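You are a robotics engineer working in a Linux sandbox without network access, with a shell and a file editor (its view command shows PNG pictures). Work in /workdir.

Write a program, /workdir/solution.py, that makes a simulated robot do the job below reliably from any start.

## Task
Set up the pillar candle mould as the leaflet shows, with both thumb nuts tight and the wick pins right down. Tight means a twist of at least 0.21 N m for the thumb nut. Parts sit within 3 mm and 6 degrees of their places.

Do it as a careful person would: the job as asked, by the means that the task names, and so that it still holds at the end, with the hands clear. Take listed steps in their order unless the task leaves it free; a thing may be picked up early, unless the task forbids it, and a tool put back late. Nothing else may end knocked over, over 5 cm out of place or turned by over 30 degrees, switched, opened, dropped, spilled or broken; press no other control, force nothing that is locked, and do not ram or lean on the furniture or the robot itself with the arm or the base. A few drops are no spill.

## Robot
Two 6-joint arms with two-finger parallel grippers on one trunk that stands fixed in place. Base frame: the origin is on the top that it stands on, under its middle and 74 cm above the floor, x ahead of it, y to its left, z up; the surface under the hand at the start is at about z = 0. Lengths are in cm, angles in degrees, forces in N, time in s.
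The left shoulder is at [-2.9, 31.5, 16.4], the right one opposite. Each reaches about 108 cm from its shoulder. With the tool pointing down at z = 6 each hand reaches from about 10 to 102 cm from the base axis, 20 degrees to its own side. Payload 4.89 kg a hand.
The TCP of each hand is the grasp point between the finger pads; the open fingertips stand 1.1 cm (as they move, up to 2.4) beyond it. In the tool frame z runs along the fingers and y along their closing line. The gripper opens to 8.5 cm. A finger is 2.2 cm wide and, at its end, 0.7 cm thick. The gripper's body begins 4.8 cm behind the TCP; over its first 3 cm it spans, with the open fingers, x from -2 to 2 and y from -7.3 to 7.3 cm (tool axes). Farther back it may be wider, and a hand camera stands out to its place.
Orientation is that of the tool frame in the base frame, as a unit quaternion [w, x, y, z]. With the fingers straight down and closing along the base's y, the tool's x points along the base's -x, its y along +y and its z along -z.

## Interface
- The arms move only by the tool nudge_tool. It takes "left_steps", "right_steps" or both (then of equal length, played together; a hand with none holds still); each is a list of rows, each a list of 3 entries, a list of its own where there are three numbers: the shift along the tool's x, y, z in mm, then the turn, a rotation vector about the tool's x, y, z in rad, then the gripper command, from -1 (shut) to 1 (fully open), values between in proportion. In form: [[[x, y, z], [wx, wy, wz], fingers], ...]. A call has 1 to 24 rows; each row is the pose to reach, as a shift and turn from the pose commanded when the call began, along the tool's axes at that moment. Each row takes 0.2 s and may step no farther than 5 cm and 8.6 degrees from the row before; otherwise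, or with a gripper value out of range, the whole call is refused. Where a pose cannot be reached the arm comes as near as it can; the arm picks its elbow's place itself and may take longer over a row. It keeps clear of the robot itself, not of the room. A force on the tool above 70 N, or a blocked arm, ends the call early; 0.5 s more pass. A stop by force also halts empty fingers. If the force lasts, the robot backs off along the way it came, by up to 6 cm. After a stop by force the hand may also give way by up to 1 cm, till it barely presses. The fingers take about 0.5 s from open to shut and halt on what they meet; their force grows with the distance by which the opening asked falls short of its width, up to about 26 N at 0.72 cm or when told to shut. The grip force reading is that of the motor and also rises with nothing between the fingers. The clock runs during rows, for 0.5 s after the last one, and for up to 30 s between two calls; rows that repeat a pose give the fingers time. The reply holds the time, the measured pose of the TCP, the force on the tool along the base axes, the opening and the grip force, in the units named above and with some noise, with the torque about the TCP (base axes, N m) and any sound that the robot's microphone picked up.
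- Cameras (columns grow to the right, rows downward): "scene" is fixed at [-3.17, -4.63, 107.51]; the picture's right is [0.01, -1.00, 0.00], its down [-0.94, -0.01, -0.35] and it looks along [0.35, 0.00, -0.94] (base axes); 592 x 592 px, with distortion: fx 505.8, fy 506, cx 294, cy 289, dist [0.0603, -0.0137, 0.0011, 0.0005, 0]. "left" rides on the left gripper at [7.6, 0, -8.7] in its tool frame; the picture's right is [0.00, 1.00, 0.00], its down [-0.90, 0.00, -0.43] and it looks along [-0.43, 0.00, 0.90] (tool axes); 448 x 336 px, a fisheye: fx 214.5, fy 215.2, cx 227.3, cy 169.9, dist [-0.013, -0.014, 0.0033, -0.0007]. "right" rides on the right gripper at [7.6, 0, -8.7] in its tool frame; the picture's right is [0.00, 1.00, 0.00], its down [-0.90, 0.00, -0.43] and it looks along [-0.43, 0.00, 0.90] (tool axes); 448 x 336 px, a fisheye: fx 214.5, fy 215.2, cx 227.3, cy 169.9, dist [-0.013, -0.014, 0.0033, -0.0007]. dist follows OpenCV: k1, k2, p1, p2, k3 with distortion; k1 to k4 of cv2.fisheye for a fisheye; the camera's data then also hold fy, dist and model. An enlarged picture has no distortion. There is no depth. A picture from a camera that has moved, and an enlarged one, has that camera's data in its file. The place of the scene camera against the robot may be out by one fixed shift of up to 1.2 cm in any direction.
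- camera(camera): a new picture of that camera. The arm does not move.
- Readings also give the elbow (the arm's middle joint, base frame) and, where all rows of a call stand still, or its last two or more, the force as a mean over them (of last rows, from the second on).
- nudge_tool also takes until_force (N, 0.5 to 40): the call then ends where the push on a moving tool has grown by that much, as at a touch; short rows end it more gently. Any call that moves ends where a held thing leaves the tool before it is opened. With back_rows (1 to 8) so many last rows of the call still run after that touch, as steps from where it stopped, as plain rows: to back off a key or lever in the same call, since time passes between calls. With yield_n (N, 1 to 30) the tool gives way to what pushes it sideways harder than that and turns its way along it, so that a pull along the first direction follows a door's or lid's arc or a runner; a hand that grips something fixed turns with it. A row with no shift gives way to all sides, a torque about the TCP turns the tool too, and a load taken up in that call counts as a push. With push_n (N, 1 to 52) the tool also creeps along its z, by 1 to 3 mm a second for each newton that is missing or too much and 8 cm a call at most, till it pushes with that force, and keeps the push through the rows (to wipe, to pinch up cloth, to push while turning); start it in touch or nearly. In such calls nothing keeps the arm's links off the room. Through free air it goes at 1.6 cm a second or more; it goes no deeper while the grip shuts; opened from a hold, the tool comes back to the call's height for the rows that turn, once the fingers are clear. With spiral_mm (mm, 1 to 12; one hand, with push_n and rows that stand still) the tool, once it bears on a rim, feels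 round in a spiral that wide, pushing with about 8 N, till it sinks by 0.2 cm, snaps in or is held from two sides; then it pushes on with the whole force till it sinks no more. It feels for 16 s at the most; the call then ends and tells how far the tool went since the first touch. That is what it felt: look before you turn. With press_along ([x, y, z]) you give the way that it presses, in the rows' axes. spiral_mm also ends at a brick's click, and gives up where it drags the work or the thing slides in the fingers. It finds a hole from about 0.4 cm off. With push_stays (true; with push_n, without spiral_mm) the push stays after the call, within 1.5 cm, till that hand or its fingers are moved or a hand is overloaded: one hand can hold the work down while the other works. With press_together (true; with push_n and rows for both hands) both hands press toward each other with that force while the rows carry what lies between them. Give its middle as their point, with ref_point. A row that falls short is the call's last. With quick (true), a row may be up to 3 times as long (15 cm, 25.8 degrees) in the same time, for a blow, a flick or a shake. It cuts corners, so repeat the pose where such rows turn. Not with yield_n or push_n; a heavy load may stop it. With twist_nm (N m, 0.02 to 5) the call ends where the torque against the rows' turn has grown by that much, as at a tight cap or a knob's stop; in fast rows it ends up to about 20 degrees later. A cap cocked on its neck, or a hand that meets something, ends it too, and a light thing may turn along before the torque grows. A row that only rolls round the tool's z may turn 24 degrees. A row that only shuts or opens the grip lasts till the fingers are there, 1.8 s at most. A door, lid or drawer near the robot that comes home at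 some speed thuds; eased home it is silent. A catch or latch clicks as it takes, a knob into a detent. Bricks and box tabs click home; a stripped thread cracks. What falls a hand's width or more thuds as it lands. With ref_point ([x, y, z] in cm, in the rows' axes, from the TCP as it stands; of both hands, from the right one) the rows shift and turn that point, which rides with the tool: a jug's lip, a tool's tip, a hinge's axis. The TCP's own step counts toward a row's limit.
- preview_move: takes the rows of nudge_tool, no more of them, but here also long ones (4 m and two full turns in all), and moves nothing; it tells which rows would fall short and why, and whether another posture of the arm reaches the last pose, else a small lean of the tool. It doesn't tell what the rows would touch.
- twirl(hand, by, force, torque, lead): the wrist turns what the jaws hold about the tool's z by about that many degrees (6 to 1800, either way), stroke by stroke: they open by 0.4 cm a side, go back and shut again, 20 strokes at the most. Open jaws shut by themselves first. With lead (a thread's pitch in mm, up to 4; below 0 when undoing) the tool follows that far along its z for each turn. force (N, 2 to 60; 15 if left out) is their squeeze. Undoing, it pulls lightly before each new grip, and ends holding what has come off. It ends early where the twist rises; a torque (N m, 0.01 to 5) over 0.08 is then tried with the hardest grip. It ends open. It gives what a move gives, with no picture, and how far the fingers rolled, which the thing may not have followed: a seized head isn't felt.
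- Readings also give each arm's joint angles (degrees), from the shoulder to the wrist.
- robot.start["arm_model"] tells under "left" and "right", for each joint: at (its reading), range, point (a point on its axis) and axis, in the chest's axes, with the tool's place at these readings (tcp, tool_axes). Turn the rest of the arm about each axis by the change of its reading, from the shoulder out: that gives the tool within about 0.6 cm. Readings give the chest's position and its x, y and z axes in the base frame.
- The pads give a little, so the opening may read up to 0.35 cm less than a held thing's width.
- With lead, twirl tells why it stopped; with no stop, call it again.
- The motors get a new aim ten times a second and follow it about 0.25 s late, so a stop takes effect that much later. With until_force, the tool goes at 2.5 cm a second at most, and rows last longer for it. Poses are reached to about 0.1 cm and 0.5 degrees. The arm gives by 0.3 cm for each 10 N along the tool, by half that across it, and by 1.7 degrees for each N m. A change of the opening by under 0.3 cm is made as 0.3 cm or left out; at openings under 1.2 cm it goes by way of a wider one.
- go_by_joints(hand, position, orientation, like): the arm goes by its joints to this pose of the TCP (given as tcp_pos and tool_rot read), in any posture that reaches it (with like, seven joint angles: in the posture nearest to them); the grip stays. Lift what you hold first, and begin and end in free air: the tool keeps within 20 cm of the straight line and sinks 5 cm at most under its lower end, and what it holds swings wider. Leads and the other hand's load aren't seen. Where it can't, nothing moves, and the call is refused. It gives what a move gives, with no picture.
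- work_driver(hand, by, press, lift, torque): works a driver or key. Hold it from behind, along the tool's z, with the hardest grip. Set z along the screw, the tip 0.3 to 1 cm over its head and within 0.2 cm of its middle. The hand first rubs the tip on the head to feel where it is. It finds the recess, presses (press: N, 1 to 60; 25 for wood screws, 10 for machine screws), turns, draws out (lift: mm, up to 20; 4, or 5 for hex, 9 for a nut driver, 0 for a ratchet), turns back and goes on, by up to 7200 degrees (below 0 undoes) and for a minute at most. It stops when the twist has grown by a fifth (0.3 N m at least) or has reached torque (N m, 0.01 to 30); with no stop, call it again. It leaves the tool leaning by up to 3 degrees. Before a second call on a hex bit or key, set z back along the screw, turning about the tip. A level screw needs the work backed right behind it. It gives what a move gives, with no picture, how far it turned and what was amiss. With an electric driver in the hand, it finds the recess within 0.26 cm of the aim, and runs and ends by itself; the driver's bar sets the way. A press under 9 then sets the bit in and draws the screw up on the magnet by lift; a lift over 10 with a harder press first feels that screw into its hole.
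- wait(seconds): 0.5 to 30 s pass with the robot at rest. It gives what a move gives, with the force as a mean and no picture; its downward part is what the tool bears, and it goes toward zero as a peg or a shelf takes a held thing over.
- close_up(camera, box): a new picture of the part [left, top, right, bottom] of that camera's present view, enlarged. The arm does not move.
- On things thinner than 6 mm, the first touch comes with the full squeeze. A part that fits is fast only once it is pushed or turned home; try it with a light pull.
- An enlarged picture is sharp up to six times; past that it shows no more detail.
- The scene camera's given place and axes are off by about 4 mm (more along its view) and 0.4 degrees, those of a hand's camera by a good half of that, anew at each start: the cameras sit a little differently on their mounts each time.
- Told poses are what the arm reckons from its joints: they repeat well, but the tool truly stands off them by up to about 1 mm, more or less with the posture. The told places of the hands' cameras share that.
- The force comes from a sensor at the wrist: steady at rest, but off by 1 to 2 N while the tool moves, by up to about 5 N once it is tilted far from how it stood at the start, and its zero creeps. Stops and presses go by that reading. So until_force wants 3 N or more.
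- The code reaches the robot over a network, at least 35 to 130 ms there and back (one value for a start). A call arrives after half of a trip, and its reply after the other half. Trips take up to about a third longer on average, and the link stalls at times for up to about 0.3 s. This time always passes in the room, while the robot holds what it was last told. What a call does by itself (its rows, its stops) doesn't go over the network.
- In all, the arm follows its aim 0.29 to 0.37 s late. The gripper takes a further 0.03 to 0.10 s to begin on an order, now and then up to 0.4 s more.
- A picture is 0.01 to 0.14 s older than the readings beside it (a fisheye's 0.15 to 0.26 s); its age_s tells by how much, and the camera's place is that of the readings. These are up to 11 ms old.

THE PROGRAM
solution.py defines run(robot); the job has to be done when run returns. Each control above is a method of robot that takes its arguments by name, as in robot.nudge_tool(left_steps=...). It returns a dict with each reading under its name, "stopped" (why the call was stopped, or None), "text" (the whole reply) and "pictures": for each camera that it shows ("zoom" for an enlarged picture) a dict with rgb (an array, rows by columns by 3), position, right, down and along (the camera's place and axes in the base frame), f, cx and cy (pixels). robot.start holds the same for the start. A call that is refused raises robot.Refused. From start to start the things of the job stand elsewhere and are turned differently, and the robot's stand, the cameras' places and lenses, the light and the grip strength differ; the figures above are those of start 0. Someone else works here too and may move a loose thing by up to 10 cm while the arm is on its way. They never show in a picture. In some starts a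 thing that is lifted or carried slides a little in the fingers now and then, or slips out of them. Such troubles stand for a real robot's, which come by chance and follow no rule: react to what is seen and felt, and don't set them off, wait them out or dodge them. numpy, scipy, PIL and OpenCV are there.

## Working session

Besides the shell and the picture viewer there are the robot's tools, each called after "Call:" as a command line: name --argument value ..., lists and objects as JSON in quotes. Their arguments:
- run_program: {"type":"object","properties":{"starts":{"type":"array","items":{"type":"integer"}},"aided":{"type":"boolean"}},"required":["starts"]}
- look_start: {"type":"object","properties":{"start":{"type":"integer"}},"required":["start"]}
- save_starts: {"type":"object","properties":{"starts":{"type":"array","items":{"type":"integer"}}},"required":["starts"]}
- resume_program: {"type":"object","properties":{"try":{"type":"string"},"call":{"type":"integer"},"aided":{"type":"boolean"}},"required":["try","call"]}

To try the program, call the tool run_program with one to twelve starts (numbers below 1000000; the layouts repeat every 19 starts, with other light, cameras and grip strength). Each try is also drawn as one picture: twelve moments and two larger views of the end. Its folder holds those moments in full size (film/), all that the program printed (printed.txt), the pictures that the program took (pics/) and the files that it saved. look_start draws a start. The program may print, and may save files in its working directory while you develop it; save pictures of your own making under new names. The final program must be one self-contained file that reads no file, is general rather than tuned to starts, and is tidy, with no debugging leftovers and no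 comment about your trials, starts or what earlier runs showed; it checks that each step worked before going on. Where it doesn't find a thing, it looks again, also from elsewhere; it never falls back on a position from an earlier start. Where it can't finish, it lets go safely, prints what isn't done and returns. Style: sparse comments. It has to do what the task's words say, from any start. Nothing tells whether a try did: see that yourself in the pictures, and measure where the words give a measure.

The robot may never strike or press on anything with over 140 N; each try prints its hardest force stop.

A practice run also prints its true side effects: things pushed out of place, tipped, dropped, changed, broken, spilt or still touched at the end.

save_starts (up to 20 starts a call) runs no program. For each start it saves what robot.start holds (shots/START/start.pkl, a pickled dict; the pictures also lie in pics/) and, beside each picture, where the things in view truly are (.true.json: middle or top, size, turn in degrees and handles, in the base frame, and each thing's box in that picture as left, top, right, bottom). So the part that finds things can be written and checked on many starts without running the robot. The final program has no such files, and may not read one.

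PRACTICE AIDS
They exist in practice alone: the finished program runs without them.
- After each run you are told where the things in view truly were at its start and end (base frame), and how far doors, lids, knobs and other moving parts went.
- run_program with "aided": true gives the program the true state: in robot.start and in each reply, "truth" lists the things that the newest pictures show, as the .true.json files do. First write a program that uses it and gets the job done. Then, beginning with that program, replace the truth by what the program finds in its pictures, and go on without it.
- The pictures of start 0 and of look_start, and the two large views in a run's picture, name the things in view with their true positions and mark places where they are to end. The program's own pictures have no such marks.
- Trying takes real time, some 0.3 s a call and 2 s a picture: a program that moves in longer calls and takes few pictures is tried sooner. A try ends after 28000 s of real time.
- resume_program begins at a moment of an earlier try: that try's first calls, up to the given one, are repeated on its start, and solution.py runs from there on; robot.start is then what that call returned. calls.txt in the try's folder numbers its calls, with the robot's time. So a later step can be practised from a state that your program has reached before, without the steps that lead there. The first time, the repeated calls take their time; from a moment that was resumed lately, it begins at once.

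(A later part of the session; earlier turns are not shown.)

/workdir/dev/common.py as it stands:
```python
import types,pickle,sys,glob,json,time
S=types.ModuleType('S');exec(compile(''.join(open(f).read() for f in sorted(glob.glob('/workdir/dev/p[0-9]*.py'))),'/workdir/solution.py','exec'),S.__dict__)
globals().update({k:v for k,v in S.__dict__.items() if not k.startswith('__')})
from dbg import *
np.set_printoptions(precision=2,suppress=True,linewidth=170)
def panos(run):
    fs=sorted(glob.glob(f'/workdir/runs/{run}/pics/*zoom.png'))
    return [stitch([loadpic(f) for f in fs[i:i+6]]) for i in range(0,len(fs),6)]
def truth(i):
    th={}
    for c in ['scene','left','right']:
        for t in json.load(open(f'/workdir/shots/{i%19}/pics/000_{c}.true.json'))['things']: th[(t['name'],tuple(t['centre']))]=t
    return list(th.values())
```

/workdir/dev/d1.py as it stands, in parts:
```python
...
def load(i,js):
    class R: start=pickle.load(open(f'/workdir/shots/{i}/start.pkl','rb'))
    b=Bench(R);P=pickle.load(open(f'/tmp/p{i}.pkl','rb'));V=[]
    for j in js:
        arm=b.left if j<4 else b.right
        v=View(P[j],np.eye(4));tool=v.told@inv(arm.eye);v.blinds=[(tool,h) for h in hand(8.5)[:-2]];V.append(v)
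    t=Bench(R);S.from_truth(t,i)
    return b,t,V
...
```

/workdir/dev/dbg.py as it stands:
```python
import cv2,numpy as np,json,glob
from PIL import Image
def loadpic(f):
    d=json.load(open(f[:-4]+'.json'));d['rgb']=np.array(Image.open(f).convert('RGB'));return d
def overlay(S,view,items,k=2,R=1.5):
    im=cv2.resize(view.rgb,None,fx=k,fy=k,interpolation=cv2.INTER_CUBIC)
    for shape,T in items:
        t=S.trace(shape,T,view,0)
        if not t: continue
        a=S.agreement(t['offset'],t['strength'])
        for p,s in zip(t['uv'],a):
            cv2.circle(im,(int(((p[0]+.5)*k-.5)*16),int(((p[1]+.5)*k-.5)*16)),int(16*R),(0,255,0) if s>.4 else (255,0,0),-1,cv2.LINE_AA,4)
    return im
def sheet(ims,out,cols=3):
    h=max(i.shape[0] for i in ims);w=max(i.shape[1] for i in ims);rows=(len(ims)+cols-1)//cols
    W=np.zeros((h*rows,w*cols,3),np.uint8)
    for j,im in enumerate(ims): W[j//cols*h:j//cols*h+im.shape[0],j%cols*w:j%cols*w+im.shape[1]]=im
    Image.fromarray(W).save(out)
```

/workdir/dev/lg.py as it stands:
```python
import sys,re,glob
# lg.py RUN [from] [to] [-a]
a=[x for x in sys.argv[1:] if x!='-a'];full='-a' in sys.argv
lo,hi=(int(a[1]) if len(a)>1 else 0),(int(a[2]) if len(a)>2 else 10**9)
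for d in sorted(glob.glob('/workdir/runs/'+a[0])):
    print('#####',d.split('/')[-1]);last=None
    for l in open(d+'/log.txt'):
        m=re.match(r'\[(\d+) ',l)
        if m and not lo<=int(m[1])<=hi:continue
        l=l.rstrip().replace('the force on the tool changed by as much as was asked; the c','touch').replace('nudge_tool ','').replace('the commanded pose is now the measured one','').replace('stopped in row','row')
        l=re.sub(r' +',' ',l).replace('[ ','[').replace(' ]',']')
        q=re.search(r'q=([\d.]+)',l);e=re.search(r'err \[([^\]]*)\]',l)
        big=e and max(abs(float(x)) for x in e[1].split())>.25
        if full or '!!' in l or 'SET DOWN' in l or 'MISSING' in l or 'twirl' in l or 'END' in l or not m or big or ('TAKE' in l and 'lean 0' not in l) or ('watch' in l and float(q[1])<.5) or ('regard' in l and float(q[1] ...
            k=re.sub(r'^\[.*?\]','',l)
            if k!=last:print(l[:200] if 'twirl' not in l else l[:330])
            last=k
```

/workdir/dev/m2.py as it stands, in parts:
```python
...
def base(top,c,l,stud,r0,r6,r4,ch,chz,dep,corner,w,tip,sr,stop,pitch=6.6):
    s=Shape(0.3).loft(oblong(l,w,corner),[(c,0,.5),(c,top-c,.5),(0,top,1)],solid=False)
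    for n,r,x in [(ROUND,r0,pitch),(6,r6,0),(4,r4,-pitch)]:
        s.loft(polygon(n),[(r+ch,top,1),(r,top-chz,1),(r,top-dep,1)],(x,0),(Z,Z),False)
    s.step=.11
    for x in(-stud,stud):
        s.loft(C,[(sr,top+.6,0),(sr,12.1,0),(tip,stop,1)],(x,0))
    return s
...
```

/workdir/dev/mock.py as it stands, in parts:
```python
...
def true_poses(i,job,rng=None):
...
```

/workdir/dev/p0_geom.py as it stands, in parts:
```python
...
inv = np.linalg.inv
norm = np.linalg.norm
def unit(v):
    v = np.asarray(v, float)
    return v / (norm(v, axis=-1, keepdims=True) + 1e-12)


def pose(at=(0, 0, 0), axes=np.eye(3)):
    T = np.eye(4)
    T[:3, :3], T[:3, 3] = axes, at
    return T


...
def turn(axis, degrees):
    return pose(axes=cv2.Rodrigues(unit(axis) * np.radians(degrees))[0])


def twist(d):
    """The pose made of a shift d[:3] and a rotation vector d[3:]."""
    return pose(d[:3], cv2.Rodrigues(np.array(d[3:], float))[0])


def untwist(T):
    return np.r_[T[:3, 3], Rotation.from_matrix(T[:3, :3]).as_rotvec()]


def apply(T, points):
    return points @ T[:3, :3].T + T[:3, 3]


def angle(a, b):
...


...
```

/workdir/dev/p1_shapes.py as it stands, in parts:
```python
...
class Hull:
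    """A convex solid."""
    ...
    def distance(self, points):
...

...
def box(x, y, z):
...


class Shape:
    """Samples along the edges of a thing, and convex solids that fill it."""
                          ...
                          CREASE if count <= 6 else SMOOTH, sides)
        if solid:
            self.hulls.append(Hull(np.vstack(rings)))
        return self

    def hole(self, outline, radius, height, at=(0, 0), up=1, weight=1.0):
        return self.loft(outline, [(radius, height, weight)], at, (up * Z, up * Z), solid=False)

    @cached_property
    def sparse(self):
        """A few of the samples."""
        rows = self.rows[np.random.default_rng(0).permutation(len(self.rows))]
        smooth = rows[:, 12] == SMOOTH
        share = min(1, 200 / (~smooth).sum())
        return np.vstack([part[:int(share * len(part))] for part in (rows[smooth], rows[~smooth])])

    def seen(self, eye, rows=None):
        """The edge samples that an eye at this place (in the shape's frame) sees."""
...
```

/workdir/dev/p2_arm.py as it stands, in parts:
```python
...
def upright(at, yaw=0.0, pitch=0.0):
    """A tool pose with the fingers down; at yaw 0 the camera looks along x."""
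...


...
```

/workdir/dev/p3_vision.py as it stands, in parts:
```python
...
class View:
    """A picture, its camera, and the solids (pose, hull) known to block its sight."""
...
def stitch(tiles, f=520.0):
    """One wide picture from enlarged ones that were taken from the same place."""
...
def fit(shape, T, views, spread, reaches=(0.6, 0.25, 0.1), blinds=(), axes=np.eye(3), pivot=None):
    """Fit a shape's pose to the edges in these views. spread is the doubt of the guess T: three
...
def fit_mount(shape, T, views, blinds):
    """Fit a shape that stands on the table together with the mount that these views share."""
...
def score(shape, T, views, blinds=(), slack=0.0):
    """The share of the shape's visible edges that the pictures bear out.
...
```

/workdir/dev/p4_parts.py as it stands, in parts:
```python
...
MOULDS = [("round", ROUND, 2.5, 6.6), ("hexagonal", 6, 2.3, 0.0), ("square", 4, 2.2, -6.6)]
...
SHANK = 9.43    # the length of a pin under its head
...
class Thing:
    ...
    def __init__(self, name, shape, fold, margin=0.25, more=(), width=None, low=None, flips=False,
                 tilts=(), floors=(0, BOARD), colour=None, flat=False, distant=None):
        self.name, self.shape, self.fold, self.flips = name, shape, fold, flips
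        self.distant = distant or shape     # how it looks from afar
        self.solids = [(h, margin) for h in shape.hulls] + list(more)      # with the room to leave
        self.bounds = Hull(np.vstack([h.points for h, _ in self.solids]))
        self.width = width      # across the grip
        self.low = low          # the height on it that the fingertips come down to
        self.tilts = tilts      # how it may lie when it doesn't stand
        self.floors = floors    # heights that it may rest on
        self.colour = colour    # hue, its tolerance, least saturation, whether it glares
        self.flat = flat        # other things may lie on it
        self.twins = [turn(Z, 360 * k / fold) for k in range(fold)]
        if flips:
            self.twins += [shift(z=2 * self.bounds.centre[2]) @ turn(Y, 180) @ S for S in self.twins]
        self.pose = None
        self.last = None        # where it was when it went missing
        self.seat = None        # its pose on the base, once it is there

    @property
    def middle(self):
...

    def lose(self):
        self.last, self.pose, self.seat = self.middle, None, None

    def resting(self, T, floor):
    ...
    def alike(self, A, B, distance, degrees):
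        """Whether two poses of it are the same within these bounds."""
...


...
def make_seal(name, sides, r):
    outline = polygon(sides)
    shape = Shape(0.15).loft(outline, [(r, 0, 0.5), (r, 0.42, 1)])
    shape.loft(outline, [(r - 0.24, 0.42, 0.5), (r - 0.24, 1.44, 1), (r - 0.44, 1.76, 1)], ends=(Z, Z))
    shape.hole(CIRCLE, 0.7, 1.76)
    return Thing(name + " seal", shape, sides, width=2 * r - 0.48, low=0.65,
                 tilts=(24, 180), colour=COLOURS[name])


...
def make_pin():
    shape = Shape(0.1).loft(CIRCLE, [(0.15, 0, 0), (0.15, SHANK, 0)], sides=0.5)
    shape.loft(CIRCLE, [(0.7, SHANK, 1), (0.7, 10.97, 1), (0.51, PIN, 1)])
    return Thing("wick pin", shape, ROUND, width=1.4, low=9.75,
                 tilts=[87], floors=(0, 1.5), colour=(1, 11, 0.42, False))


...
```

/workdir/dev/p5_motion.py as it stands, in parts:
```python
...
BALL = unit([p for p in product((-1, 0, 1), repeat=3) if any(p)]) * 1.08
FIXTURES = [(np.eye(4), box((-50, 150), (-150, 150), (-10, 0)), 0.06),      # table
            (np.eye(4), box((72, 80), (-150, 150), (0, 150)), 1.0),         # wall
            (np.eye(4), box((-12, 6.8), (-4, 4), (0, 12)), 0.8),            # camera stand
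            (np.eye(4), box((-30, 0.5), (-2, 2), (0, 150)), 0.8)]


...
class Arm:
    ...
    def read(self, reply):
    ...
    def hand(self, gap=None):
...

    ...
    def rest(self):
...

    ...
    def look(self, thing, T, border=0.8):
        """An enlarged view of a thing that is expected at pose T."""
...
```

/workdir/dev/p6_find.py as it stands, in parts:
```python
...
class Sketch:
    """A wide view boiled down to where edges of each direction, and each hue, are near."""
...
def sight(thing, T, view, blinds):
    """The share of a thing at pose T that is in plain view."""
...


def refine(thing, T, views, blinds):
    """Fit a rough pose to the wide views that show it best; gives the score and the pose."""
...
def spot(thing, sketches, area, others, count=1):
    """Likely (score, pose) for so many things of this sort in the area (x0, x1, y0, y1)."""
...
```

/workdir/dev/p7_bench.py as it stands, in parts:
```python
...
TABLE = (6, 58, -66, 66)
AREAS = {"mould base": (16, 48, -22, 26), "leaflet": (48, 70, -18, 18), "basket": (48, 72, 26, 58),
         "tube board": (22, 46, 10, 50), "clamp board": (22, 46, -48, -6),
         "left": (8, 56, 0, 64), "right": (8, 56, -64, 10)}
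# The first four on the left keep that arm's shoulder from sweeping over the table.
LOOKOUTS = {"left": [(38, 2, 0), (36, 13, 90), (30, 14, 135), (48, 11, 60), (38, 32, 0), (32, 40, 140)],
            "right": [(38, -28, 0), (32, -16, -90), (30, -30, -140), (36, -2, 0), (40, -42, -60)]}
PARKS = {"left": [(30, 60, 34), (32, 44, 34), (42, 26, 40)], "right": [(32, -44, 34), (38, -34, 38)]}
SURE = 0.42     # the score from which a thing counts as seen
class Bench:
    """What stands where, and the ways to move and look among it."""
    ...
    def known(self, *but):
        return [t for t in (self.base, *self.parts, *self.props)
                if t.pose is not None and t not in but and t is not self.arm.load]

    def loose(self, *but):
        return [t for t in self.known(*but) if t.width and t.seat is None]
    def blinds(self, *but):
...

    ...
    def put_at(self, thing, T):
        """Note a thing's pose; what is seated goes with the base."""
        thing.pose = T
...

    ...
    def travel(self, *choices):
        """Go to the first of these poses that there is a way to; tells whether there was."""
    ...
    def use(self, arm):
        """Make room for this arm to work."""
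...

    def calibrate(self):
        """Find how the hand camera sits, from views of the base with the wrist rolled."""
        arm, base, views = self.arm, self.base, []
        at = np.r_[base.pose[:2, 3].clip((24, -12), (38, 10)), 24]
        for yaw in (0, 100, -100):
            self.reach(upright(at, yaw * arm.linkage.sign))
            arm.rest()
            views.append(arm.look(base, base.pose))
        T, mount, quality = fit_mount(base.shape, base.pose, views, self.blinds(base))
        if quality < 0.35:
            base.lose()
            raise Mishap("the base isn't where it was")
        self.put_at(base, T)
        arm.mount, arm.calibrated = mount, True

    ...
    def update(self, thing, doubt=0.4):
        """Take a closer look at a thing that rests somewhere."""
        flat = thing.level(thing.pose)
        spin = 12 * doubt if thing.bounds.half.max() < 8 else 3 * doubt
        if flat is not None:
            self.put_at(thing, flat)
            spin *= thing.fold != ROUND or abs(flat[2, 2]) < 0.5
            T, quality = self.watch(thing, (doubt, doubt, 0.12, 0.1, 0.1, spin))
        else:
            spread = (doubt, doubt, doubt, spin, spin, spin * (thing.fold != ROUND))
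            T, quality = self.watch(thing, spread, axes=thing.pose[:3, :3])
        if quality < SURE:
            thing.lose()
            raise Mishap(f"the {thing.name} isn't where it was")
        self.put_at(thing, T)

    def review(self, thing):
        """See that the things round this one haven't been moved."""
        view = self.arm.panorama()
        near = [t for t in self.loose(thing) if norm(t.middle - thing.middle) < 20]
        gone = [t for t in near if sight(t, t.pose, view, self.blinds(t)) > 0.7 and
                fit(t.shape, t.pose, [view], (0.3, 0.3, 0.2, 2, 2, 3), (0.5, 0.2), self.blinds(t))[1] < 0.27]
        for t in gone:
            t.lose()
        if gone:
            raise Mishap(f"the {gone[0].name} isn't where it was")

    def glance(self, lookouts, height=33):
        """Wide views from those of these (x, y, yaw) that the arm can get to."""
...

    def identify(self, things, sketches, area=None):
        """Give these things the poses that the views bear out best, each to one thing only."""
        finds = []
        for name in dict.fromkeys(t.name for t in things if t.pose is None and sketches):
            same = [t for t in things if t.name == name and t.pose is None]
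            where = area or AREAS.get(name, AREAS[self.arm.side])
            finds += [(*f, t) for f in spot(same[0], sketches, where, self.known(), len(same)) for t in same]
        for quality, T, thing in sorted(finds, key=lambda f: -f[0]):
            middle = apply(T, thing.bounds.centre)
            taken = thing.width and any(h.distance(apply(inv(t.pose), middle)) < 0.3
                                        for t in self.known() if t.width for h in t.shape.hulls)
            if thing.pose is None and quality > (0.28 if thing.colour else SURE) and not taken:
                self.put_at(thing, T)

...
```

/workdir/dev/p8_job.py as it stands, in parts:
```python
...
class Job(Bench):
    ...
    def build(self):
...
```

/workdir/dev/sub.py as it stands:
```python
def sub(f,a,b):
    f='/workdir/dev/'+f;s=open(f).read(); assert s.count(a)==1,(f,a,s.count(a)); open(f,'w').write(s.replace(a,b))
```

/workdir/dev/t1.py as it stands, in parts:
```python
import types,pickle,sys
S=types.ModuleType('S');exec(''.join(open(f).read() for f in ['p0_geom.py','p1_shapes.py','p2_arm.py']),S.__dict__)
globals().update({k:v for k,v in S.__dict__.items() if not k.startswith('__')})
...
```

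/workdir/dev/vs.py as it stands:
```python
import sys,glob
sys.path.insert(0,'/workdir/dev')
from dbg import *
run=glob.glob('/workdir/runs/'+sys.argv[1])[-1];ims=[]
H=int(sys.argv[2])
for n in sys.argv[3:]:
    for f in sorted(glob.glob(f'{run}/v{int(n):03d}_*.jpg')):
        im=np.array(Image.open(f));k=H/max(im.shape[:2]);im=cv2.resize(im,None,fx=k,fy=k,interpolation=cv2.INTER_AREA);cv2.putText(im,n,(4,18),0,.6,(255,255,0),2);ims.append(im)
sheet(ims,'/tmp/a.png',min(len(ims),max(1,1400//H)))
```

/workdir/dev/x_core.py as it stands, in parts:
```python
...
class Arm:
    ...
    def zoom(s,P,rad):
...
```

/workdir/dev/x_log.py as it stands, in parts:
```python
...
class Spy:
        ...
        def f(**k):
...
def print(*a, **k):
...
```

View /tmp/a.png

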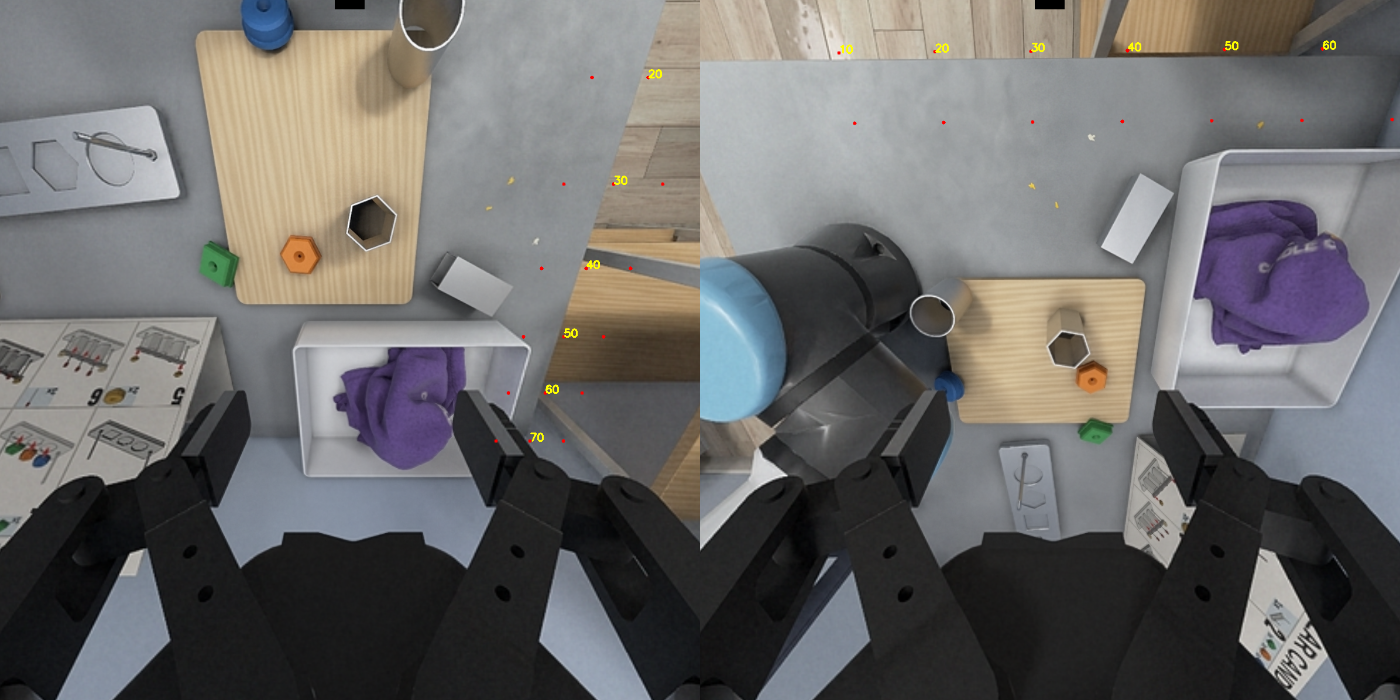

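```bash
cd /workdir; python3 dev/lg.py 014_start24 48 130 -a | grep -v -e Trace -e File -e '^ ' -e run_path | cut -c1-170; python3 dev/vs.py 014_start24 350 4 5 10 11;cp /tmp/a.png /tmp/b.png;  python3 dev/vs.py 014_start19 350 4 9 17 25; python3 -c "
from PIL import Image;import numpy as np
Image.fromarray(np.vstack([np.array(Image.open(f))[:,:1400] for f in ('/tmp/a.png','/tmp/b.png')])).save('/tmp/a.png')"
```

```text
##### 014_start24
[50 92s] #2 watch round tube (18.81,40.37,1.37) y-16 t0.0 q=0.89 mv [0.2 0.01] err [0.01 0.07 -0.08] tt0
[60 96s] #3 watch round tube (18.83,40.39,1.41) y-16 t0.0 q=0.89 mv [0.03 0.] err [0.03 0.09 -0.04] tt0
[64 102s] #4 watch round tube (18.86,40.34,1.44) y-16 t0.0 q=0.90 mv [0.07 0.01] err [0.06 0.04 -0.01] tt0
[67 106s] SET DOWN round tube
[69 107s] #5 regard round tube (18.80,40.41,2.91) y-16 t0.5 q=0.93 gap 4.96 dg [-0.04 0.04 -0.06 -0.19 0.58 0.19] err [0.03 0.1 0.06] tt0
[70 109s] {} -> row 5 (left hand): the held thing left the tool; the commanded pose is now the | [22.06, 35.87, 13.16] [4.2, 1.6, -3.2] 0.0
[70 109s] !! placing the round seal: the round tube is not in the hand
[98 134s] identify round tube (18.94,40.27,1.45) y-7 t0.0 q=0.72 err [-0.06 0.17 -0.] tt0
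[98 134s] #6 identified cpu 1
[98 134s] TAKE left round tube (18.94,40.27,1.45) y-7 t0.0 lean 45
[101 142s] #7 watch round tube (19.06,40.21,1.37) y-7 t0.0 q=0.87 mv [0.14 0.02] err [0.06 0.11 -0.08] tt0
[111 146s] #8 watch round tube (19.06,40.23,1.43) y-7 t0.0 q=0.87 mv [0.03 0.01] err [0.06 0.13 -0.02] tt0
[115 151s] #9 watch round tube (19.11,40.19,1.43) y-7 t0.0 q=0.88 mv [0.07 0.01] err [0.11 0.09 -0.02] tt0
[118 156s] SET DOWN round tube
[120 157s] #10 regard round tube (18.97,40.19,2.97) y-7 t0.3 q=0.92 gap 5.0 dg [-0.1 0.03 0.1 -0.05 0.18 0.05] err [-0.01 0. 0.02] tt0
[124 165s] #11 regard round tube (41.98,1.98,1.54) y-60 t0.2 q=0.92 gap 5.0 dg [-0.01 0.01 -0. 0.06 -0.24 -0.06] err [-0.01 -0.01 -0.01] tt0
[126 167s] {'until_force': 4} -> row 6 (left hand): touch | [42.45, 1.09, 7.6] [4.7, 1.8, 0.2] 5.0
[130 172s] #12 watch round tube (42.07,1.99,-0.04) y-60 t0.1 q=0.87 mv [0.08 0.06] err [-0.03 0.09 -0.09] tt0
[130 172s] TAKE left round seal (16.15,26.44,0.89) y-54 t29.3 lean 30
```

View /tmp/a.png

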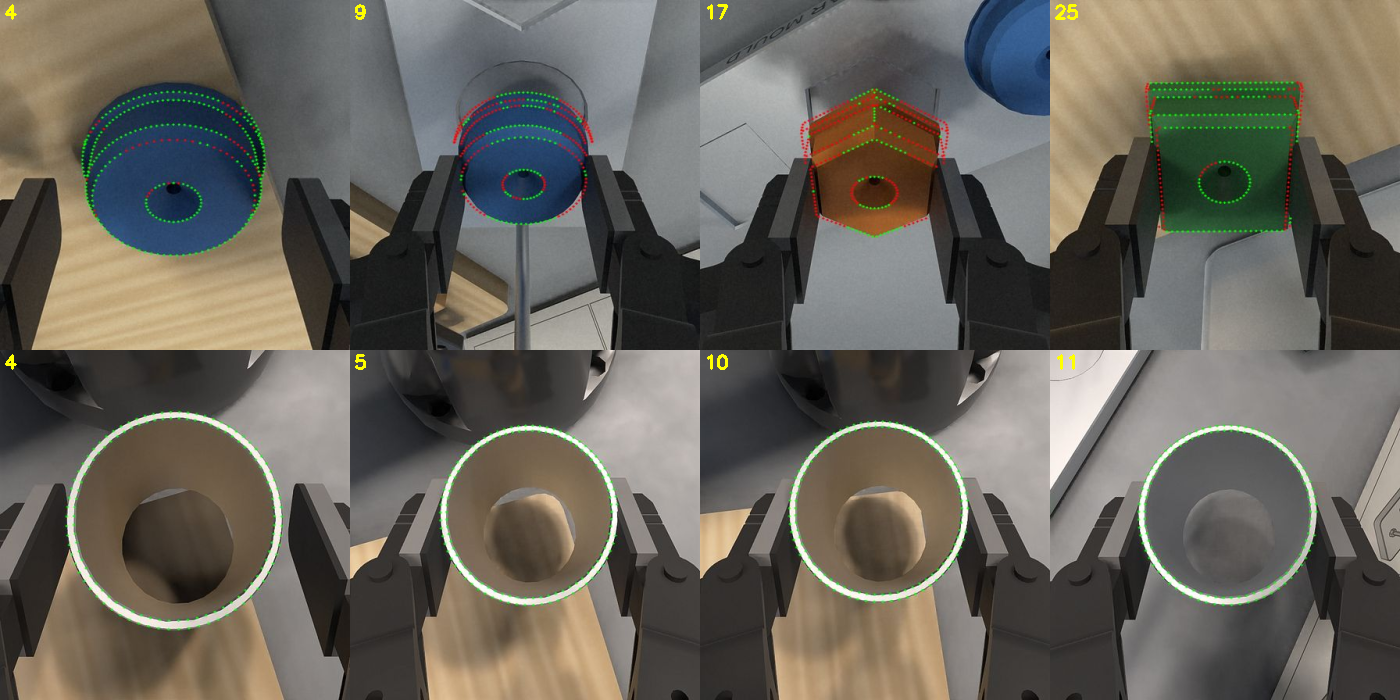

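```bash
cd /workdir; for s in 19 22 24 34; do grep -A7 "TAKE.*seal" runs/014_start$s/log.txt | grep -e TAKE -e regard | awk '/TAKE/{t=$5" "$NF;n=0} /regard/{if(n++==0)print t,$0}' | sed 's/\[.*regard[^q]*//' | head -3; done; cat > dev/t6.py <<'EOF'
from common import *
import glob
# squash scan on a saved in-hand picture
for run,n in (('014_start19',9),('014_start19',17),('014_start19',25),('014_start24',24),('014_start34',13)):
    log=[l for l in open(f'/workdir/runs/{run}/log.txt') if f'#{n} regard' in l][0];call=int(log[1:].split()[0])
    calls=[l.split() for l in open(f'/workdir/runs/{run}/calls.txt')];k=sum(1 for c in calls[:call] if c[-1]=='close_up')
    fs=sorted(glob.glob(f'/workdir/runs/{run}/pics/*zoom.png'),key=lambda f:int(f.split('/')[-1].split('_')[0]))
    v=View(loadpic(fs[k-1]),np.eye(4));w=log.split();name=w[4];th=make_seal(*[m for m in MOULDS if m[0]==name][0][:3])
    p=eval(w[6]);gap=float(w[11])
    class R:start=pickle.load(open(f'/workdir/shots/{int(run[9:])%19}/start.pkl','rb'))
    a=Arm(R,'left');tool=v.told@inv(a.eye);v.blinds=[(tool,h) for h in hand(round(gap,1))[:-2]]
    T=pose(p)@turn(Z,float(w[7][1:]));o=[]
    for sx in (1,1.04):
      for s in (gap/th.width,(gap/th.width+gap/(th.width+.48))/2,gap/(th.width+.48),gap/(th.width+.8)):
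        P,q=fit(th.shape,T@np.diag([sx,s,1,1]),[v],(.3,.3,.2,1,3,1),(.5,.25,.1),axes=tool[:3,:3]);o.append(f'{s:.2f}:{q:.2f}')
    print(name,gap,*o)
EOF
cd dev; python3 t6.py
```

```text
round 10 q=0.37 gap 4.2 dg [ 0.19 -0.02 -0.33 -0.48  0.48 -0.08] err [ 0.04 -0.03  0.05] tt0
hexagonal 10 q=0.28 gap 3.69 dg [-0.01  0.14 -0.06  0.19  0.27  0.04] err [-0.02 -0.09  0.13] tt1
square 0 quare seal (46.49,31.35,3.02) y-26 t0.2 q=0.59 gap 3.8 dg [-0.02 -0.03  0.02 -0.24  0.15  0.02] err [-0.01 -0.05  0.1 ] tt0
round 30 q=0.35 gap 4.05 dg [-0.08 -0.03  0.02  0.53 -0.64 -0.31] err [-0.13  0.03 -0.03] tt2
hexagonal 0 q=0.22 gap 3.48 dg [-0.08 -0.01 -0.04  0.2   0.6  -0.02] err [-0.06  0.06  0.01] tt1
square 0 quare seal (18.55,-2.50,3.58) y14 t0.5 q=0.53 gap 3.75 dg [ 0.04  0.04 -0.    0.54 -0.06  0.09] err [-0.05 -0.    0.06] tt0
round 30 q=0.35 gap 4.07 dg [-0.05  0.05 -0.    0.16 -1.   -0.09] err [-0.02  0.05  0.1 ] tt1
hexagonal 0 q=0.24 gap 3.53 dg [-0.02  0.1  -0.06  0.31  0.09  0.21] err [0.   0.05 0.12] tt0
square 0 quare seal (28.96,-6.22,3.76) y95 t0.3 q=0.48 gap 3.76 dg [ 0.09 -0.01  0.08 -0.01 -0.15 -0.18] err [-0.04  0.08  0.14] tt0
round 0 q=0.31 gap 4.12 dg [ 0.06 -0.02 -0.07  0.16  0.47  0.  ] err [-0.04 -0.13 -0.12] tt0
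hexagonal 0 q=0.25 gap 3.6 dg [-0.01 -0.08 -0.04 -0.3  -0.01 -0.01] err [-0.1  -0.13 -0.08] tt0
square 0 quare seal (34.02,1.87,3.55) y-64 t0.3 q=0.45 gap 3.76 dg [-0.03 -0.06  0.06 -0.06 -0.15  0.01] err [-0.08 -0.12  0.03] tt0
round 4.2 0.93:0.68 0.88:0.55 0.84:0.60 0.79:0.30 0.93:0.62 0.88:0.55 0.84:0.59 0.79:0.28
hexagonal 3.69 0.90:0.76 0.85:0.57 0.80:0.43 0.75:0.27 0.90:0.66 0.85:0.53 0.80:0.39 0.75:0.26
square 3.8 0.97:0.77 0.92:0.57 0.86:0.50 0.81:0.47 0.97:0.63 0.92:0.55 0.86:0.49 0.81:0.47
hexagonal 3.53 0.86:0.78 0.81:0.63 0.77:0.43 0.72:0.27 0.86:0.62 0.81:0.59 0.77:0.44 0.72:0.27
hexagonal 3.6 0.87:0.73 0.83:0.52 0.78:0.41 0.73:0.23 0.87:0.58 0.83:0.48 0.78:0.41 0.73:0.21
```

```bash
cd /workdir/dev
python3 - <<'EOF'
from sub import sub
sub('p5_motion.py','''FIXTURES = [(np.eye(4), box((-50, 150), (-150, 150), (-10, 0)), 0.06),      # table
            (np.eye(4), box((72, 80), (-150, 150), (0, 150)), 1.0),         # wall
''','''FIXTURES = [(np.eye(4), box((-50, 150), (-150, 150), (-10, 0)), 0.06),      # table
            (np.eye(4), box((69, 100), (-150, 150), (0, 150)), 0.6),        # walls
            (np.eye(4), box((-50, 150), (-100, -60), (0, 150)), 0.6),
            (np.eye(4), box((34, 100), (66, 100), (0, 150)), 0.6),          # shelf
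''')
sub('p4_parts.py','width=2 * r - 0.48, low=0.65','width=2 * r - 0.48, low=0.53')
sub('p4_parts.py','[(0.15, 0, 0), (0.15, SHANK, 0)]','[(0.15, 0, 4), (0.15, SHANK, 0)]')
sub('p4_parts.py','''        self.seat = None        # its pose on the base, once it is there
''','''        self.seat = None        # its pose on the base, once it is there
        self.refuted = []       # poses that a closer look didn't bear out
''')
sub('p4_parts.py','''    def lose(self):
        self.last, self.pose, self.seat = self.middle, None, None
''','''    def lose(self, refuted=False):
        self.refuted += [self.pose] * refuted
        self.last, self.pose, self.seat = self.middle, None, None
''')
sub('p1_shapes.py','''    @cached_property
''','''    def plus(self, other, T):
        """This shape together with another one at pose T."""
        both, rows = Shape(self.step), other.rows.copy()
        rows[:, :12] = (rows[:, :12].reshape(-1, 3) @ T[:3, :3].T).reshape(-1, 12)
        rows[:, :3] += T[:3, 3]
        both.rows = np.vstack([self.rows, rows])
        both.hulls = self.hulls + [Hull(apply(T, h.points)) for h in other.hulls]
        return both

    @cached_property
''')
sub('p7_bench.py','''# The first four on the left keep that arm's shoulder from sweeping over the table.''','''# All but the last on the left keep that arm's shoulder from sweeping over the table.''')
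sub('p7_bench.py','''        return [t for t in (self.base, *self.parts, *self.props)
                if t.pose is not None and t not in but and t is not self.arm.load]
''','''        return [t for t in (self.base, *self.parts, *self.props)
                if t.pose is not None and t not in (*but, self.arm.load)
                and (t.seat is None or self.base.pose is not None)]
''')
sub('p7_bench.py','''            base.lose()
''','''            base.lose(refuted=True)
''')
sub('p7_bench.py','''        if quality < SURE:
            thing.lose()
''','''        if quality < SURE:
            thing.lose(refuted=True)
''')
sub('p7_bench.py','''        for t in gone:
            t.lose()
''','''        for t in gone:
            t.lose(refuted=True)
''')
s=open('p7_bench.py').read()
s=s[:s.index('    def identify(')]+'''    def doubt(self, thing, T):
        """What speaks against a pose: it is afloat or sunk in something, or was found wrong before."""
        points = apply(T, thing.shape.sparse[:, :3])
        gap = min([points[:, 2].min()] + [h.distance(apply(inv(t.pose), points)).min()
                                          for t in self.known() for h, _ in t.solids])
        racked = thing in self.pins and T[2, 2] > 0.9
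        misfit = 0 if racked or not thing.width else max(0, abs(gap) - 0.35)
        return 0.6 * misfit + 0.1 * sum(thing.alike(T, P, 1.0, 15) for P in thing.refuted)

    def identify(self, things, sketches, area=None):
        """Give these things the poses that the views bear out best, each to one thing only.
        Gives those of them that want a closer look."""
        finds, unsure = [], []
        for name in dict.fromkeys(t.name for t in things if t.pose is None and sketches):
            same = [t for t in things if t.name == name and t.pose is None]
            where = area or AREAS.get(name, AREAS[self.arm.side])
            finds += [(quality - self.doubt(t, T), T, t)
                      for quality, T in spot(same[0], sketches, where, self.known(), len(same)) for t in same]
        for quality, T, thing in sorted(finds, key=lambda f: -f[0]):
            middle = apply(T, thing.bounds.centre)
            taken = thing.width and any(h.distance(apply(inv(t.pose), middle)) < 0.3
                                        for t in self.known() if t.width for h in t.shape.hulls)
            if thing.pose is None and quality > (0.28 if thing.colour else SURE) and not taken:
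                self.put_at(thing, T)
                unsure += [thing] * (quality < 0.6 and not thing.colour)
        return unsure

    def above(self, point):
        """The place nearest to this point that the hand can look down from."""
        shoulder = self.arm.linkage.shoulder[:2]
        out = point[:2] - shoulder
        return np.clip(shoulder + unit(out) * max(norm(out), 29), (12, -46), (46, 52))

    def confirm(self, things):
        """Look at these things from nearer by; those that aren't there go missing."""
        for thing in things:
            at, sign = (*self.above(thing.middle), 24), self.arm.linkage.sign
            if self.travel(*[upright(at, yaw * sign) for yaw in (0, 60, 120, -60)]):
                self.arm.rest()
                view = self.arm.look(thing, thing.pose, 1.5)
                quality, T = refine(thing, thing.pose, [view], self.blinds(thing))
                if quality > 0.4:
                    thing.pose = T
                elif sight(thing, T, view, self.blinds(thing)) > 0.7:
                    thing.lose(refuted=True)

    def survey(self):
        """Look over this arm's side of the table."""
        arm, lookouts = self.arm, LOOKOUTS[self.arm.side]
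        props, parts = (self.props[:3], self.parts[:6]) if arm is self.left else (self.props[3:], self.parts[6:])
        sketches = self.glance(lookouts[:3])
        self.identify([self.base], sketches)
        self.use(arm)
        for sketch in sketches:
            sketch.view.mount = arm.mount
        self.identify(props, sketches)
        if arm is self.left:
            sketches += self.glance(lookouts[3:-1])
            self.identify(props, sketches)
        self.confirm(self.identify(parts, sketches))
        if any(t.pose is None for t in (self.base, *parts)):
            self.identify([self.base, *parts], sketches + self.glance(lookouts[len(sketches):]))

    def search(self, thing):
        """Look for a thing round where it was, and then all over the table."""
        arm, sketches = self.arm, []
        if thing.last is not None:
            x, y = thing.last[:2]
            sketches = self.glance([(*self.above(thing.last), yaw * arm.linkage.sign) for yaw in (0, 120, -110)], 26)
            self.identify([thing], sketches, (max(x - 15, 6), min(x + 15, 64), y - 15, y + 15))
        for lookouts in LOOKOUTS[arm.side][:3], LOOKOUTS[arm.side][3:]:
            if thing.pose is None:
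                sketches += self.glance(lookouts)
                self.identify([thing], sketches, TABLE)
'''
open('p7_bench.py','w').write(s)
sub('p7_bench.py','PARKS = {"left": [(30, 60, 34), (32, 44, 34), (42, 26, 40)], "right": [(32, -44, 34), (38, -34, 38)]}','PARKS = {"left": [(28, 56, 34), (32, 44, 34), (42, 26, 40)], "right": [(32, -42, 34), (38, -34, 38)]}')
EOF
cat > d7.py <<'EOF'
from common import *
import glob
def views(run,lo,n,b):
    fs=sorted(glob.glob(f'/workdir/runs/{run}/pics/*zoom.png'),key=lambda f:int(f.split('/')[-1].split('_')[0]))
    G=[];last=None
    for f in fs[:120]:
        p=json.load(open(f[:-3]+'json'))
        if last is None or norm(np.array(p['position'])-last)>.2:G.append([])
        G[-1].append(f);last=np.array(p['position'])
    G=[g for g in G if len(g)==6 and json.load(open(g[0][:-3]+'json'))['position'][2]>40][:n];V=[]
    for g in G:
        v=View(stitch([loadpic(f) for f in g]),np.eye(4));tool=v.told@inv(b.left.eye);v.blinds=[(tool,h) for h in hand(8.5)[:-2]];V.append(v)
    return V
exec(open('/workdir/dev/mock.py').read().split('class Robot')[0])
SEED=0
for run in sys.argv[1:]:
    i=int(run.split('start')[1])%19
    class R:start=pickle.load(open(f'/workdir/shots/{i}/start.pkl','rb'))
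    b=Bench(R);P=true_poses(i,b);V=views(run,0,4,b);t0=time.time()
    l=[l for l in open(f'/workdir/runs/{run}/log.txt') if 'calibrated left' in l][0].split('[')[2].split(']')[0].split()
    m=twist(np.array(l,float)/[1,1,1,57,57,57])
    for v in V:v.mount=m
    K=[Sketch(v) for v in V];b.identify([b.base],K);b.identify(b.props[:3],K);u=b.identify(b.parts[:6],K)
    print(run,f'{time.time()-t0:.0f}s',[f"{t.name}:{'MISS' if t.pose is None else round(norm(t.middle-apply(P[t],t.bounds.centre)),1)}{'?'*(t in u)}"+(f' t{angle(t.pose[:3,2],Z):.0f}' if t.pose is not None else '') for t in (b.base,*b.props[:3],*b.parts[:6])])
EOF
(python3 d7.py 014_start19 014_start24 > /tmp/o1 2>&1 & python3 d7.py 014_start22 014_start34 > /tmp/o2 2>&1; wait); cat /tmp/o1 /tmp/o2; python3 vs.py 014_start22 700 1
```

```text
Traceback (most recent call last):
  File "/workdir/dev/d7.py", line 23, in <module>
    K=[Sketch(v) for v in V];b.identify([b.base],K);b.identify(b.props[:3],K);u=b.identify(b.parts[:6],K)
                                                    ~~~~~~~~~~^^^^^^^^^^^^^^^
  File "/workdir/solution.py", line 1148, in identify
    self.identify([thing], sketches, (max(x - 15, 6), min(x + 15, 64), y - 15, y + 15))
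                  ^^^^^^^^^^^^^^^^^^^^^^^^^^^^^^^^^^^^^^^^^^^^^^
TypeError: can't multiply sequence by non-int of type 'numpy.bool'
Traceback (most recent call last):
  File "/workdir/dev/d7.py", line 23, in <module>
    K=[Sketch(v) for v in V];b.identify([b.base],K);b.identify(b.props[:3],K);u=b.identify(b.parts[:6],K)
                                                    ~~~~~~~~~~^^^^^^^^^^^^^^^
  File "/workdir/solution.py", line 1148, in identify
    self.identify([thing], sketches, (max(x - 15, 6), min(x + 15, 64), y - 15, y + 15))
                  ^^^^^^^^^^^^^^^^^^^^^^^^^^^^^^^^^^^^^^^^^^^^^^
TypeError: can't multiply sequence by non-int of type 'numpy.bool'
```

View /tmp/a.png

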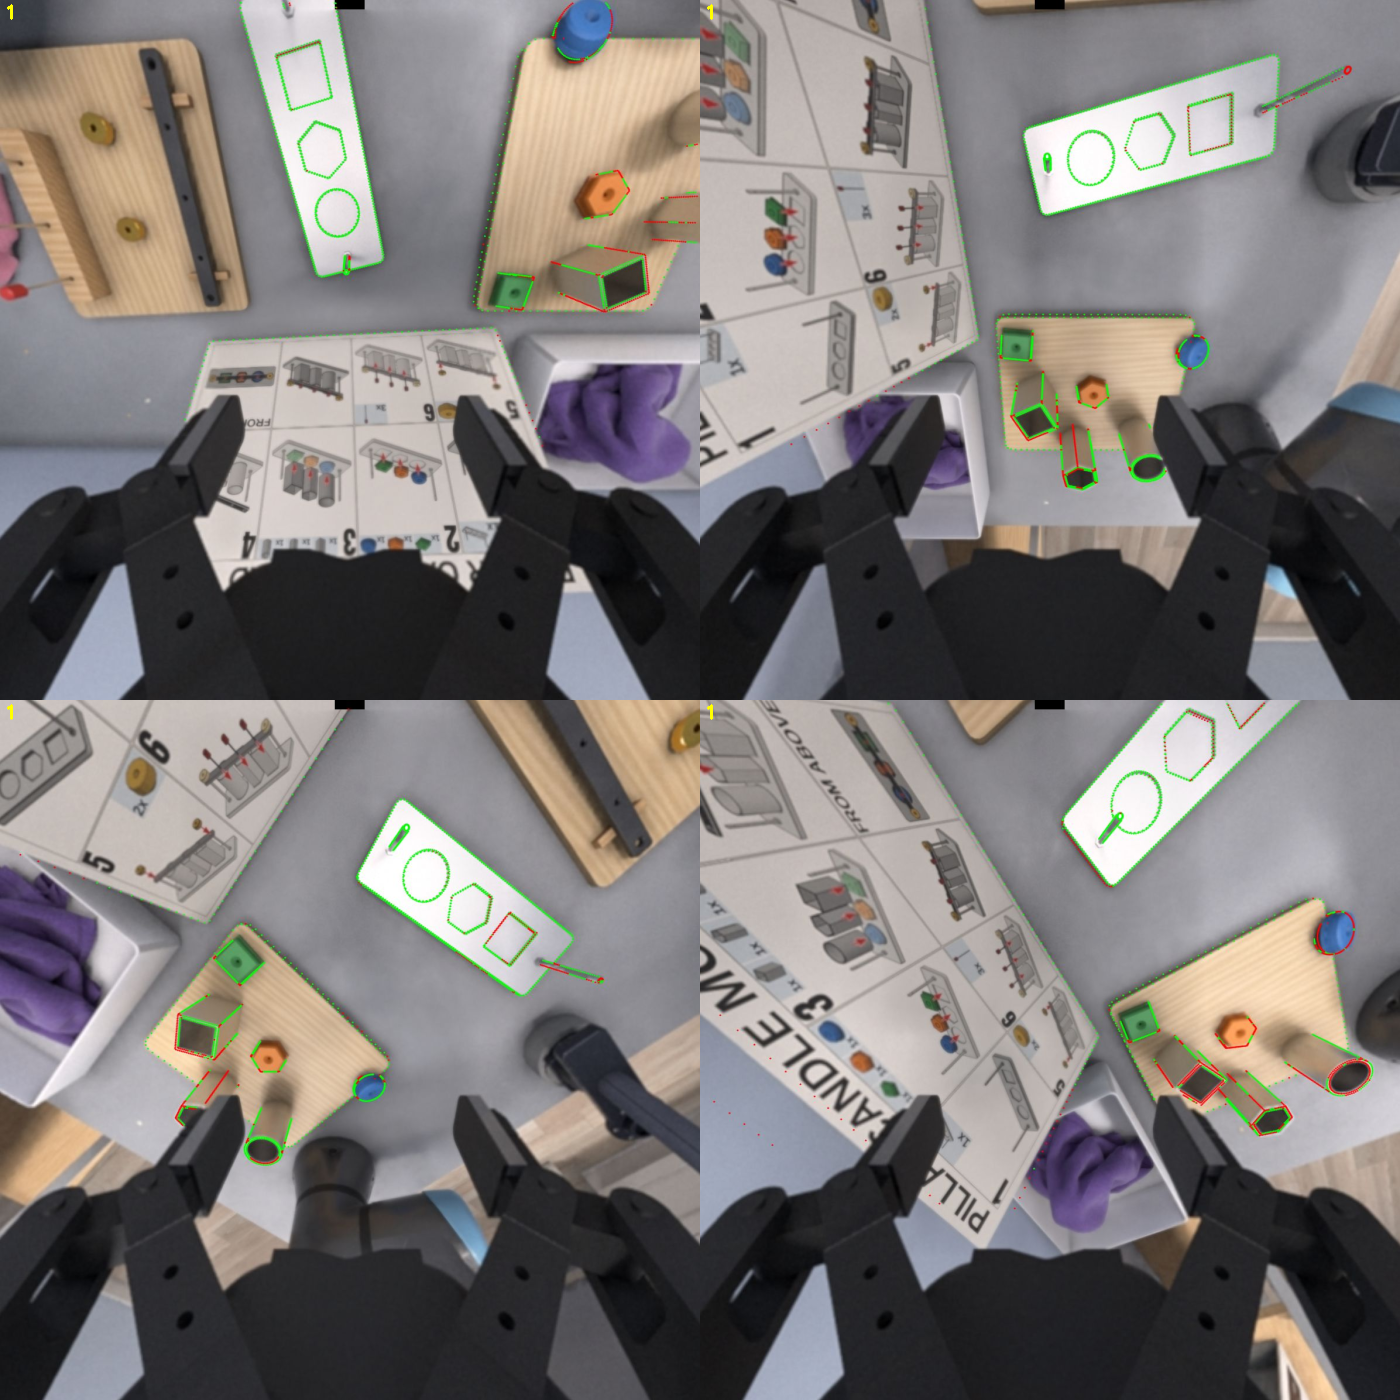

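```bash
cd /workdir/dev; python3 - <<'EOF'
from sub import sub
sub('p7_bench.py','''                unsure += [thing] * (quality < 0.6 and not thing.colour)
''','''                if quality < 0.6 and not thing.colour:
                    unsure.append(thing)
''')
EOF
(python3 d7.py 014_start19 014_start24 > /tmp/o1 2>&1 & python3 d7.py 014_start22 014_start34 > /tmp/o2 2>&1; wait); cat /tmp/o1 /tmp/o2; grep -h calibrated ../runs/014*/log.txt; grep -h "watch mould" ../runs/014_start22/log.txt | sed 's/.*q=/q=/' | awk 'NR%3==0'
```

```text
014_start19 45s ['mould base:0.0 t0', 'leaflet:0.4 t0', 'basket:0.3 t0', 'tube board:0.9 t0', 'round seal:0.1 t0', 'hexagonal seal:0.1 t0', 'square seal:0.1 t0', 'round tube:0.2 t0', 'hexagonal tube:0.1 t0', 'square tube:0.1? t0']
014_start24 46s ['mould base:0.2 t0', 'leaflet:0.2 t0', 'basket:0.4 t0', 'tube board:1.1 t0', 'round seal:0.6 t29', 'hexagonal seal:0.2 t0', 'square seal:0.3 t18', 'round tube:0.3 t0', 'hexagonal tube:0.2 t0', 'square tube:0.4? t90']
014_start22 59s ['mould base:0.1 t0', 'leaflet:2.7 t0', 'basket:MISS', 'tube board:1.0 t0', 'round seal:MISS', 'hexagonal seal:0.1 t0', 'square seal:0.1 t0', 'round tube:0.2? t0', 'hexagonal tube:MISS', 'square tube:0.2? t0']
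014_start34 44s ['mould base:0.2 t0', 'leaflet:0.3 t0', 'basket:5.1 t0', 'tube board:1.3 t0', 'round seal:0.2 t0', 'hexagonal seal:0.2 t0', 'square seal:0.3 t0', 'round tube:0.2? t90', 'hexagonal tube:0.2 t0', 'square tube:0.2 t0']
[44 49s] calibrated left [ 0.04 -0.21  0.15  0.17  0.09  0.04] (33.02,-1.21,0.01) y-39 t0.0 err [ 0.02 -0.01  0.01] tt0
[40 48s] calibrated left [ 0.03  0.07 -0.06 -0.02 -0.03 -0.03] (24.91,-1.01,-0.03) y14 t0.0 err [-0.09  0.09 -0.03] tt0
[95 143s] calibrated right [ 0.18 -0.04 -0.06  0.06  0.16  0.06] (25.05,-1.15,-0.03) y14 t0.0 err [ 0.05 -0.05 -0.03] tt0
[38 49s] calibrated left [ 0.07 -0.02  0.25  0.03  0.07  0.01] (28.34,0.28,0.04) y95 t0.0 err [-0.06  0.17  0.04] tt0
[42 50s] calibrated left [ 0.04  0.04  0.6  -0.12  0.07  0.06] (36.90,-4.11,-0.14) y-64 t0.0 err [-0.1  -0.11 -0.14] tt0
[457 478s] calibrated right [ 0.19  0.02  0.29 -0.01  0.18  0.05] (37.07,-3.99,-0.13) y-64 t0.0 err [ 0.07  0.01 -0.13] tt0
q=0.64 mv [0.05 0.08] err [-0.12  0.12  0.05] tt0
q=0.64 mv [0.03 0.16] err [-0.1   0.02  0.02] tt0
q=0.67 mv [0.05 0.03] err [-0.08  0.05 -0.04] tt0
q=0.70 mv [0.05 0.16] err [-0.07  0.04 -0.05] tt0
q=0.84 mv [0.06 0.03] err [ 0.03 -0.02 -0.05] tt0
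q=0.79 mv [0.11 0.01] err [ 0.03 -0.08 -0.  ] tt0
```

```bash
cd /workdir/dev; cat > d8.py <<'EOF'
from common import *
import glob
exec(open('/workdir/dev/mock.py').read().split('class Robot')[0]);SEED=0
def groups(run,b,n=60):
    fs=sorted(glob.glob(f'/workdir/runs/{run}/pics/*zoom.png'),key=lambda f:int(f.split('/')[-1].split('_')[0]))
    G=[];last=None
    for f in fs[:n]:
        p=json.load(open(f[:-3]+'json'))
        if last is None or norm(np.array(p['position'])-last)>.2:G.append([])
        G[-1].append(f);last=np.array(p['position'])
    V=[]
    for g in G:
        v=View(stitch([loadpic(f) for f in g]) if len(g)>1 else loadpic(g[0]),np.eye(4));tool=v.told@inv(b.left.eye);v.blinds=[(tool,h) for h in hand(8.5)[:-2]];V.append(v)
    return V
if __name__=='__main__':
  for run in sys.argv[1:]:
    i=int(run.split('start')[1])%19
    class R:start=pickle.load(open(f'/workdir/shots/{i}/start.pkl','rb'))
    b=Bench(R);P=true_poses(i,b);V=groups(run,b,40);print(run,[int(v.told[2,3]) for v in V])
    far=[v for v in V if v.told[2,3]>40][:4];near=[v for v in V if 31<v.told[2,3]<34][:3]
    for name,vs in (('near',near),('far',far),('both',near+far)):
        for v in V:v.mount=np.eye(4)
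        T,m,q=fit_mount(b.base.shape,P[b.base],vs,[])
        for v in V:v.mount=m
        print(' ',name,untwist(m)*[1,1,1,57,57,57],T[:3,3]-P[b.base][:3,3],np.array([score(b.base.shape,T,[v]) for v in near+far]))
EOF
python3 d8.py 014_start22 014_start34 014_start19 014_start24
```

```text
014_start22 [41, 41, 41, 32, 32, 32, 41, 25, 24]
  near [ 0.03  0.08 -0.09 -0.02 -0.03 -0.04] [-0.09  0.09 -0.  ] [0.82 0.79 0.78 0.81 0.73 0.69 0.72]
  far [ 0.05  0.09 -0.08  0.01 -0.12  0.08] [-0.09  0.14 -0.  ] [0.75 0.71 0.73 0.83 0.75 0.7  0.73]
  both [ 0.05  0.11 -0.09  0.02 -0.07 -0.04] [-0.08  0.1  -0.  ] [0.83 0.78 0.77 0.82 0.75 0.7  0.72]
014_start34 [41, 41, 41, 32, 32, 32, 41, 23]
  near [ 0.04  0.1   0.47 -0.13  0.09  0.03] [-0.1  -0.11  0.  ] [0.76 0.86 0.86 0.79 0.68 0.63 0.62]
  far [ 0.04  0.07  0.44 -0.19  0.06  0.16] [-0.05 -0.14  0.  ] [0.72 0.8  0.75 0.84 0.88 0.86 0.81]
  both [ 0.06  0.08  0.47 -0.16  0.    0.25] [-0.08 -0.13  0.  ] [0.76 0.86 0.85 0.83 0.87 0.86 0.8 ]
014_start19 [41, 41, 41, 32, 32, 32, 41, 22]
  near [ 0.04 -0.22  0.16  0.17  0.1   0.03] [ 0.02 -0.01  0.  ] [0.82 0.85 0.82 0.84 0.81 0.79 0.75]
  far [ 0.04 -0.19  0.14  0.15  0.08  0.08] [-0.01  0.    0.  ] [0.76 0.81 0.77 0.86 0.82 0.8  0.8 ]
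  both [ 0.02 -0.25  0.16  0.11  0.12  0.05] [ 0.01 -0.01  0.  ] [0.82 0.84 0.82 0.87 0.81 0.8  0.79]
014_start24 [41, 41, 41, 32, 32, 32, 41, 26, 24, 20, 22]
  near [ 0.07 -0.03  0.28  0.04  0.06  0.03] [-0.06  0.18  0.  ] [0.79 0.89 0.87 0.79 0.8  0.77 0.72]
  far [ 0.07 -0.03  0.24 -0.01  0.06  0.13] [-0.09  0.18  0.  ] [0.71 0.86 0.82 0.87 0.83 0.81 0.78]
  both [ 0.05 -0.06  0.27 -0.03  0.09  0.11] [-0.07  0.18  0.  ] [0.78 0.88 0.87 0.87 0.83 0.79 0.77]
```

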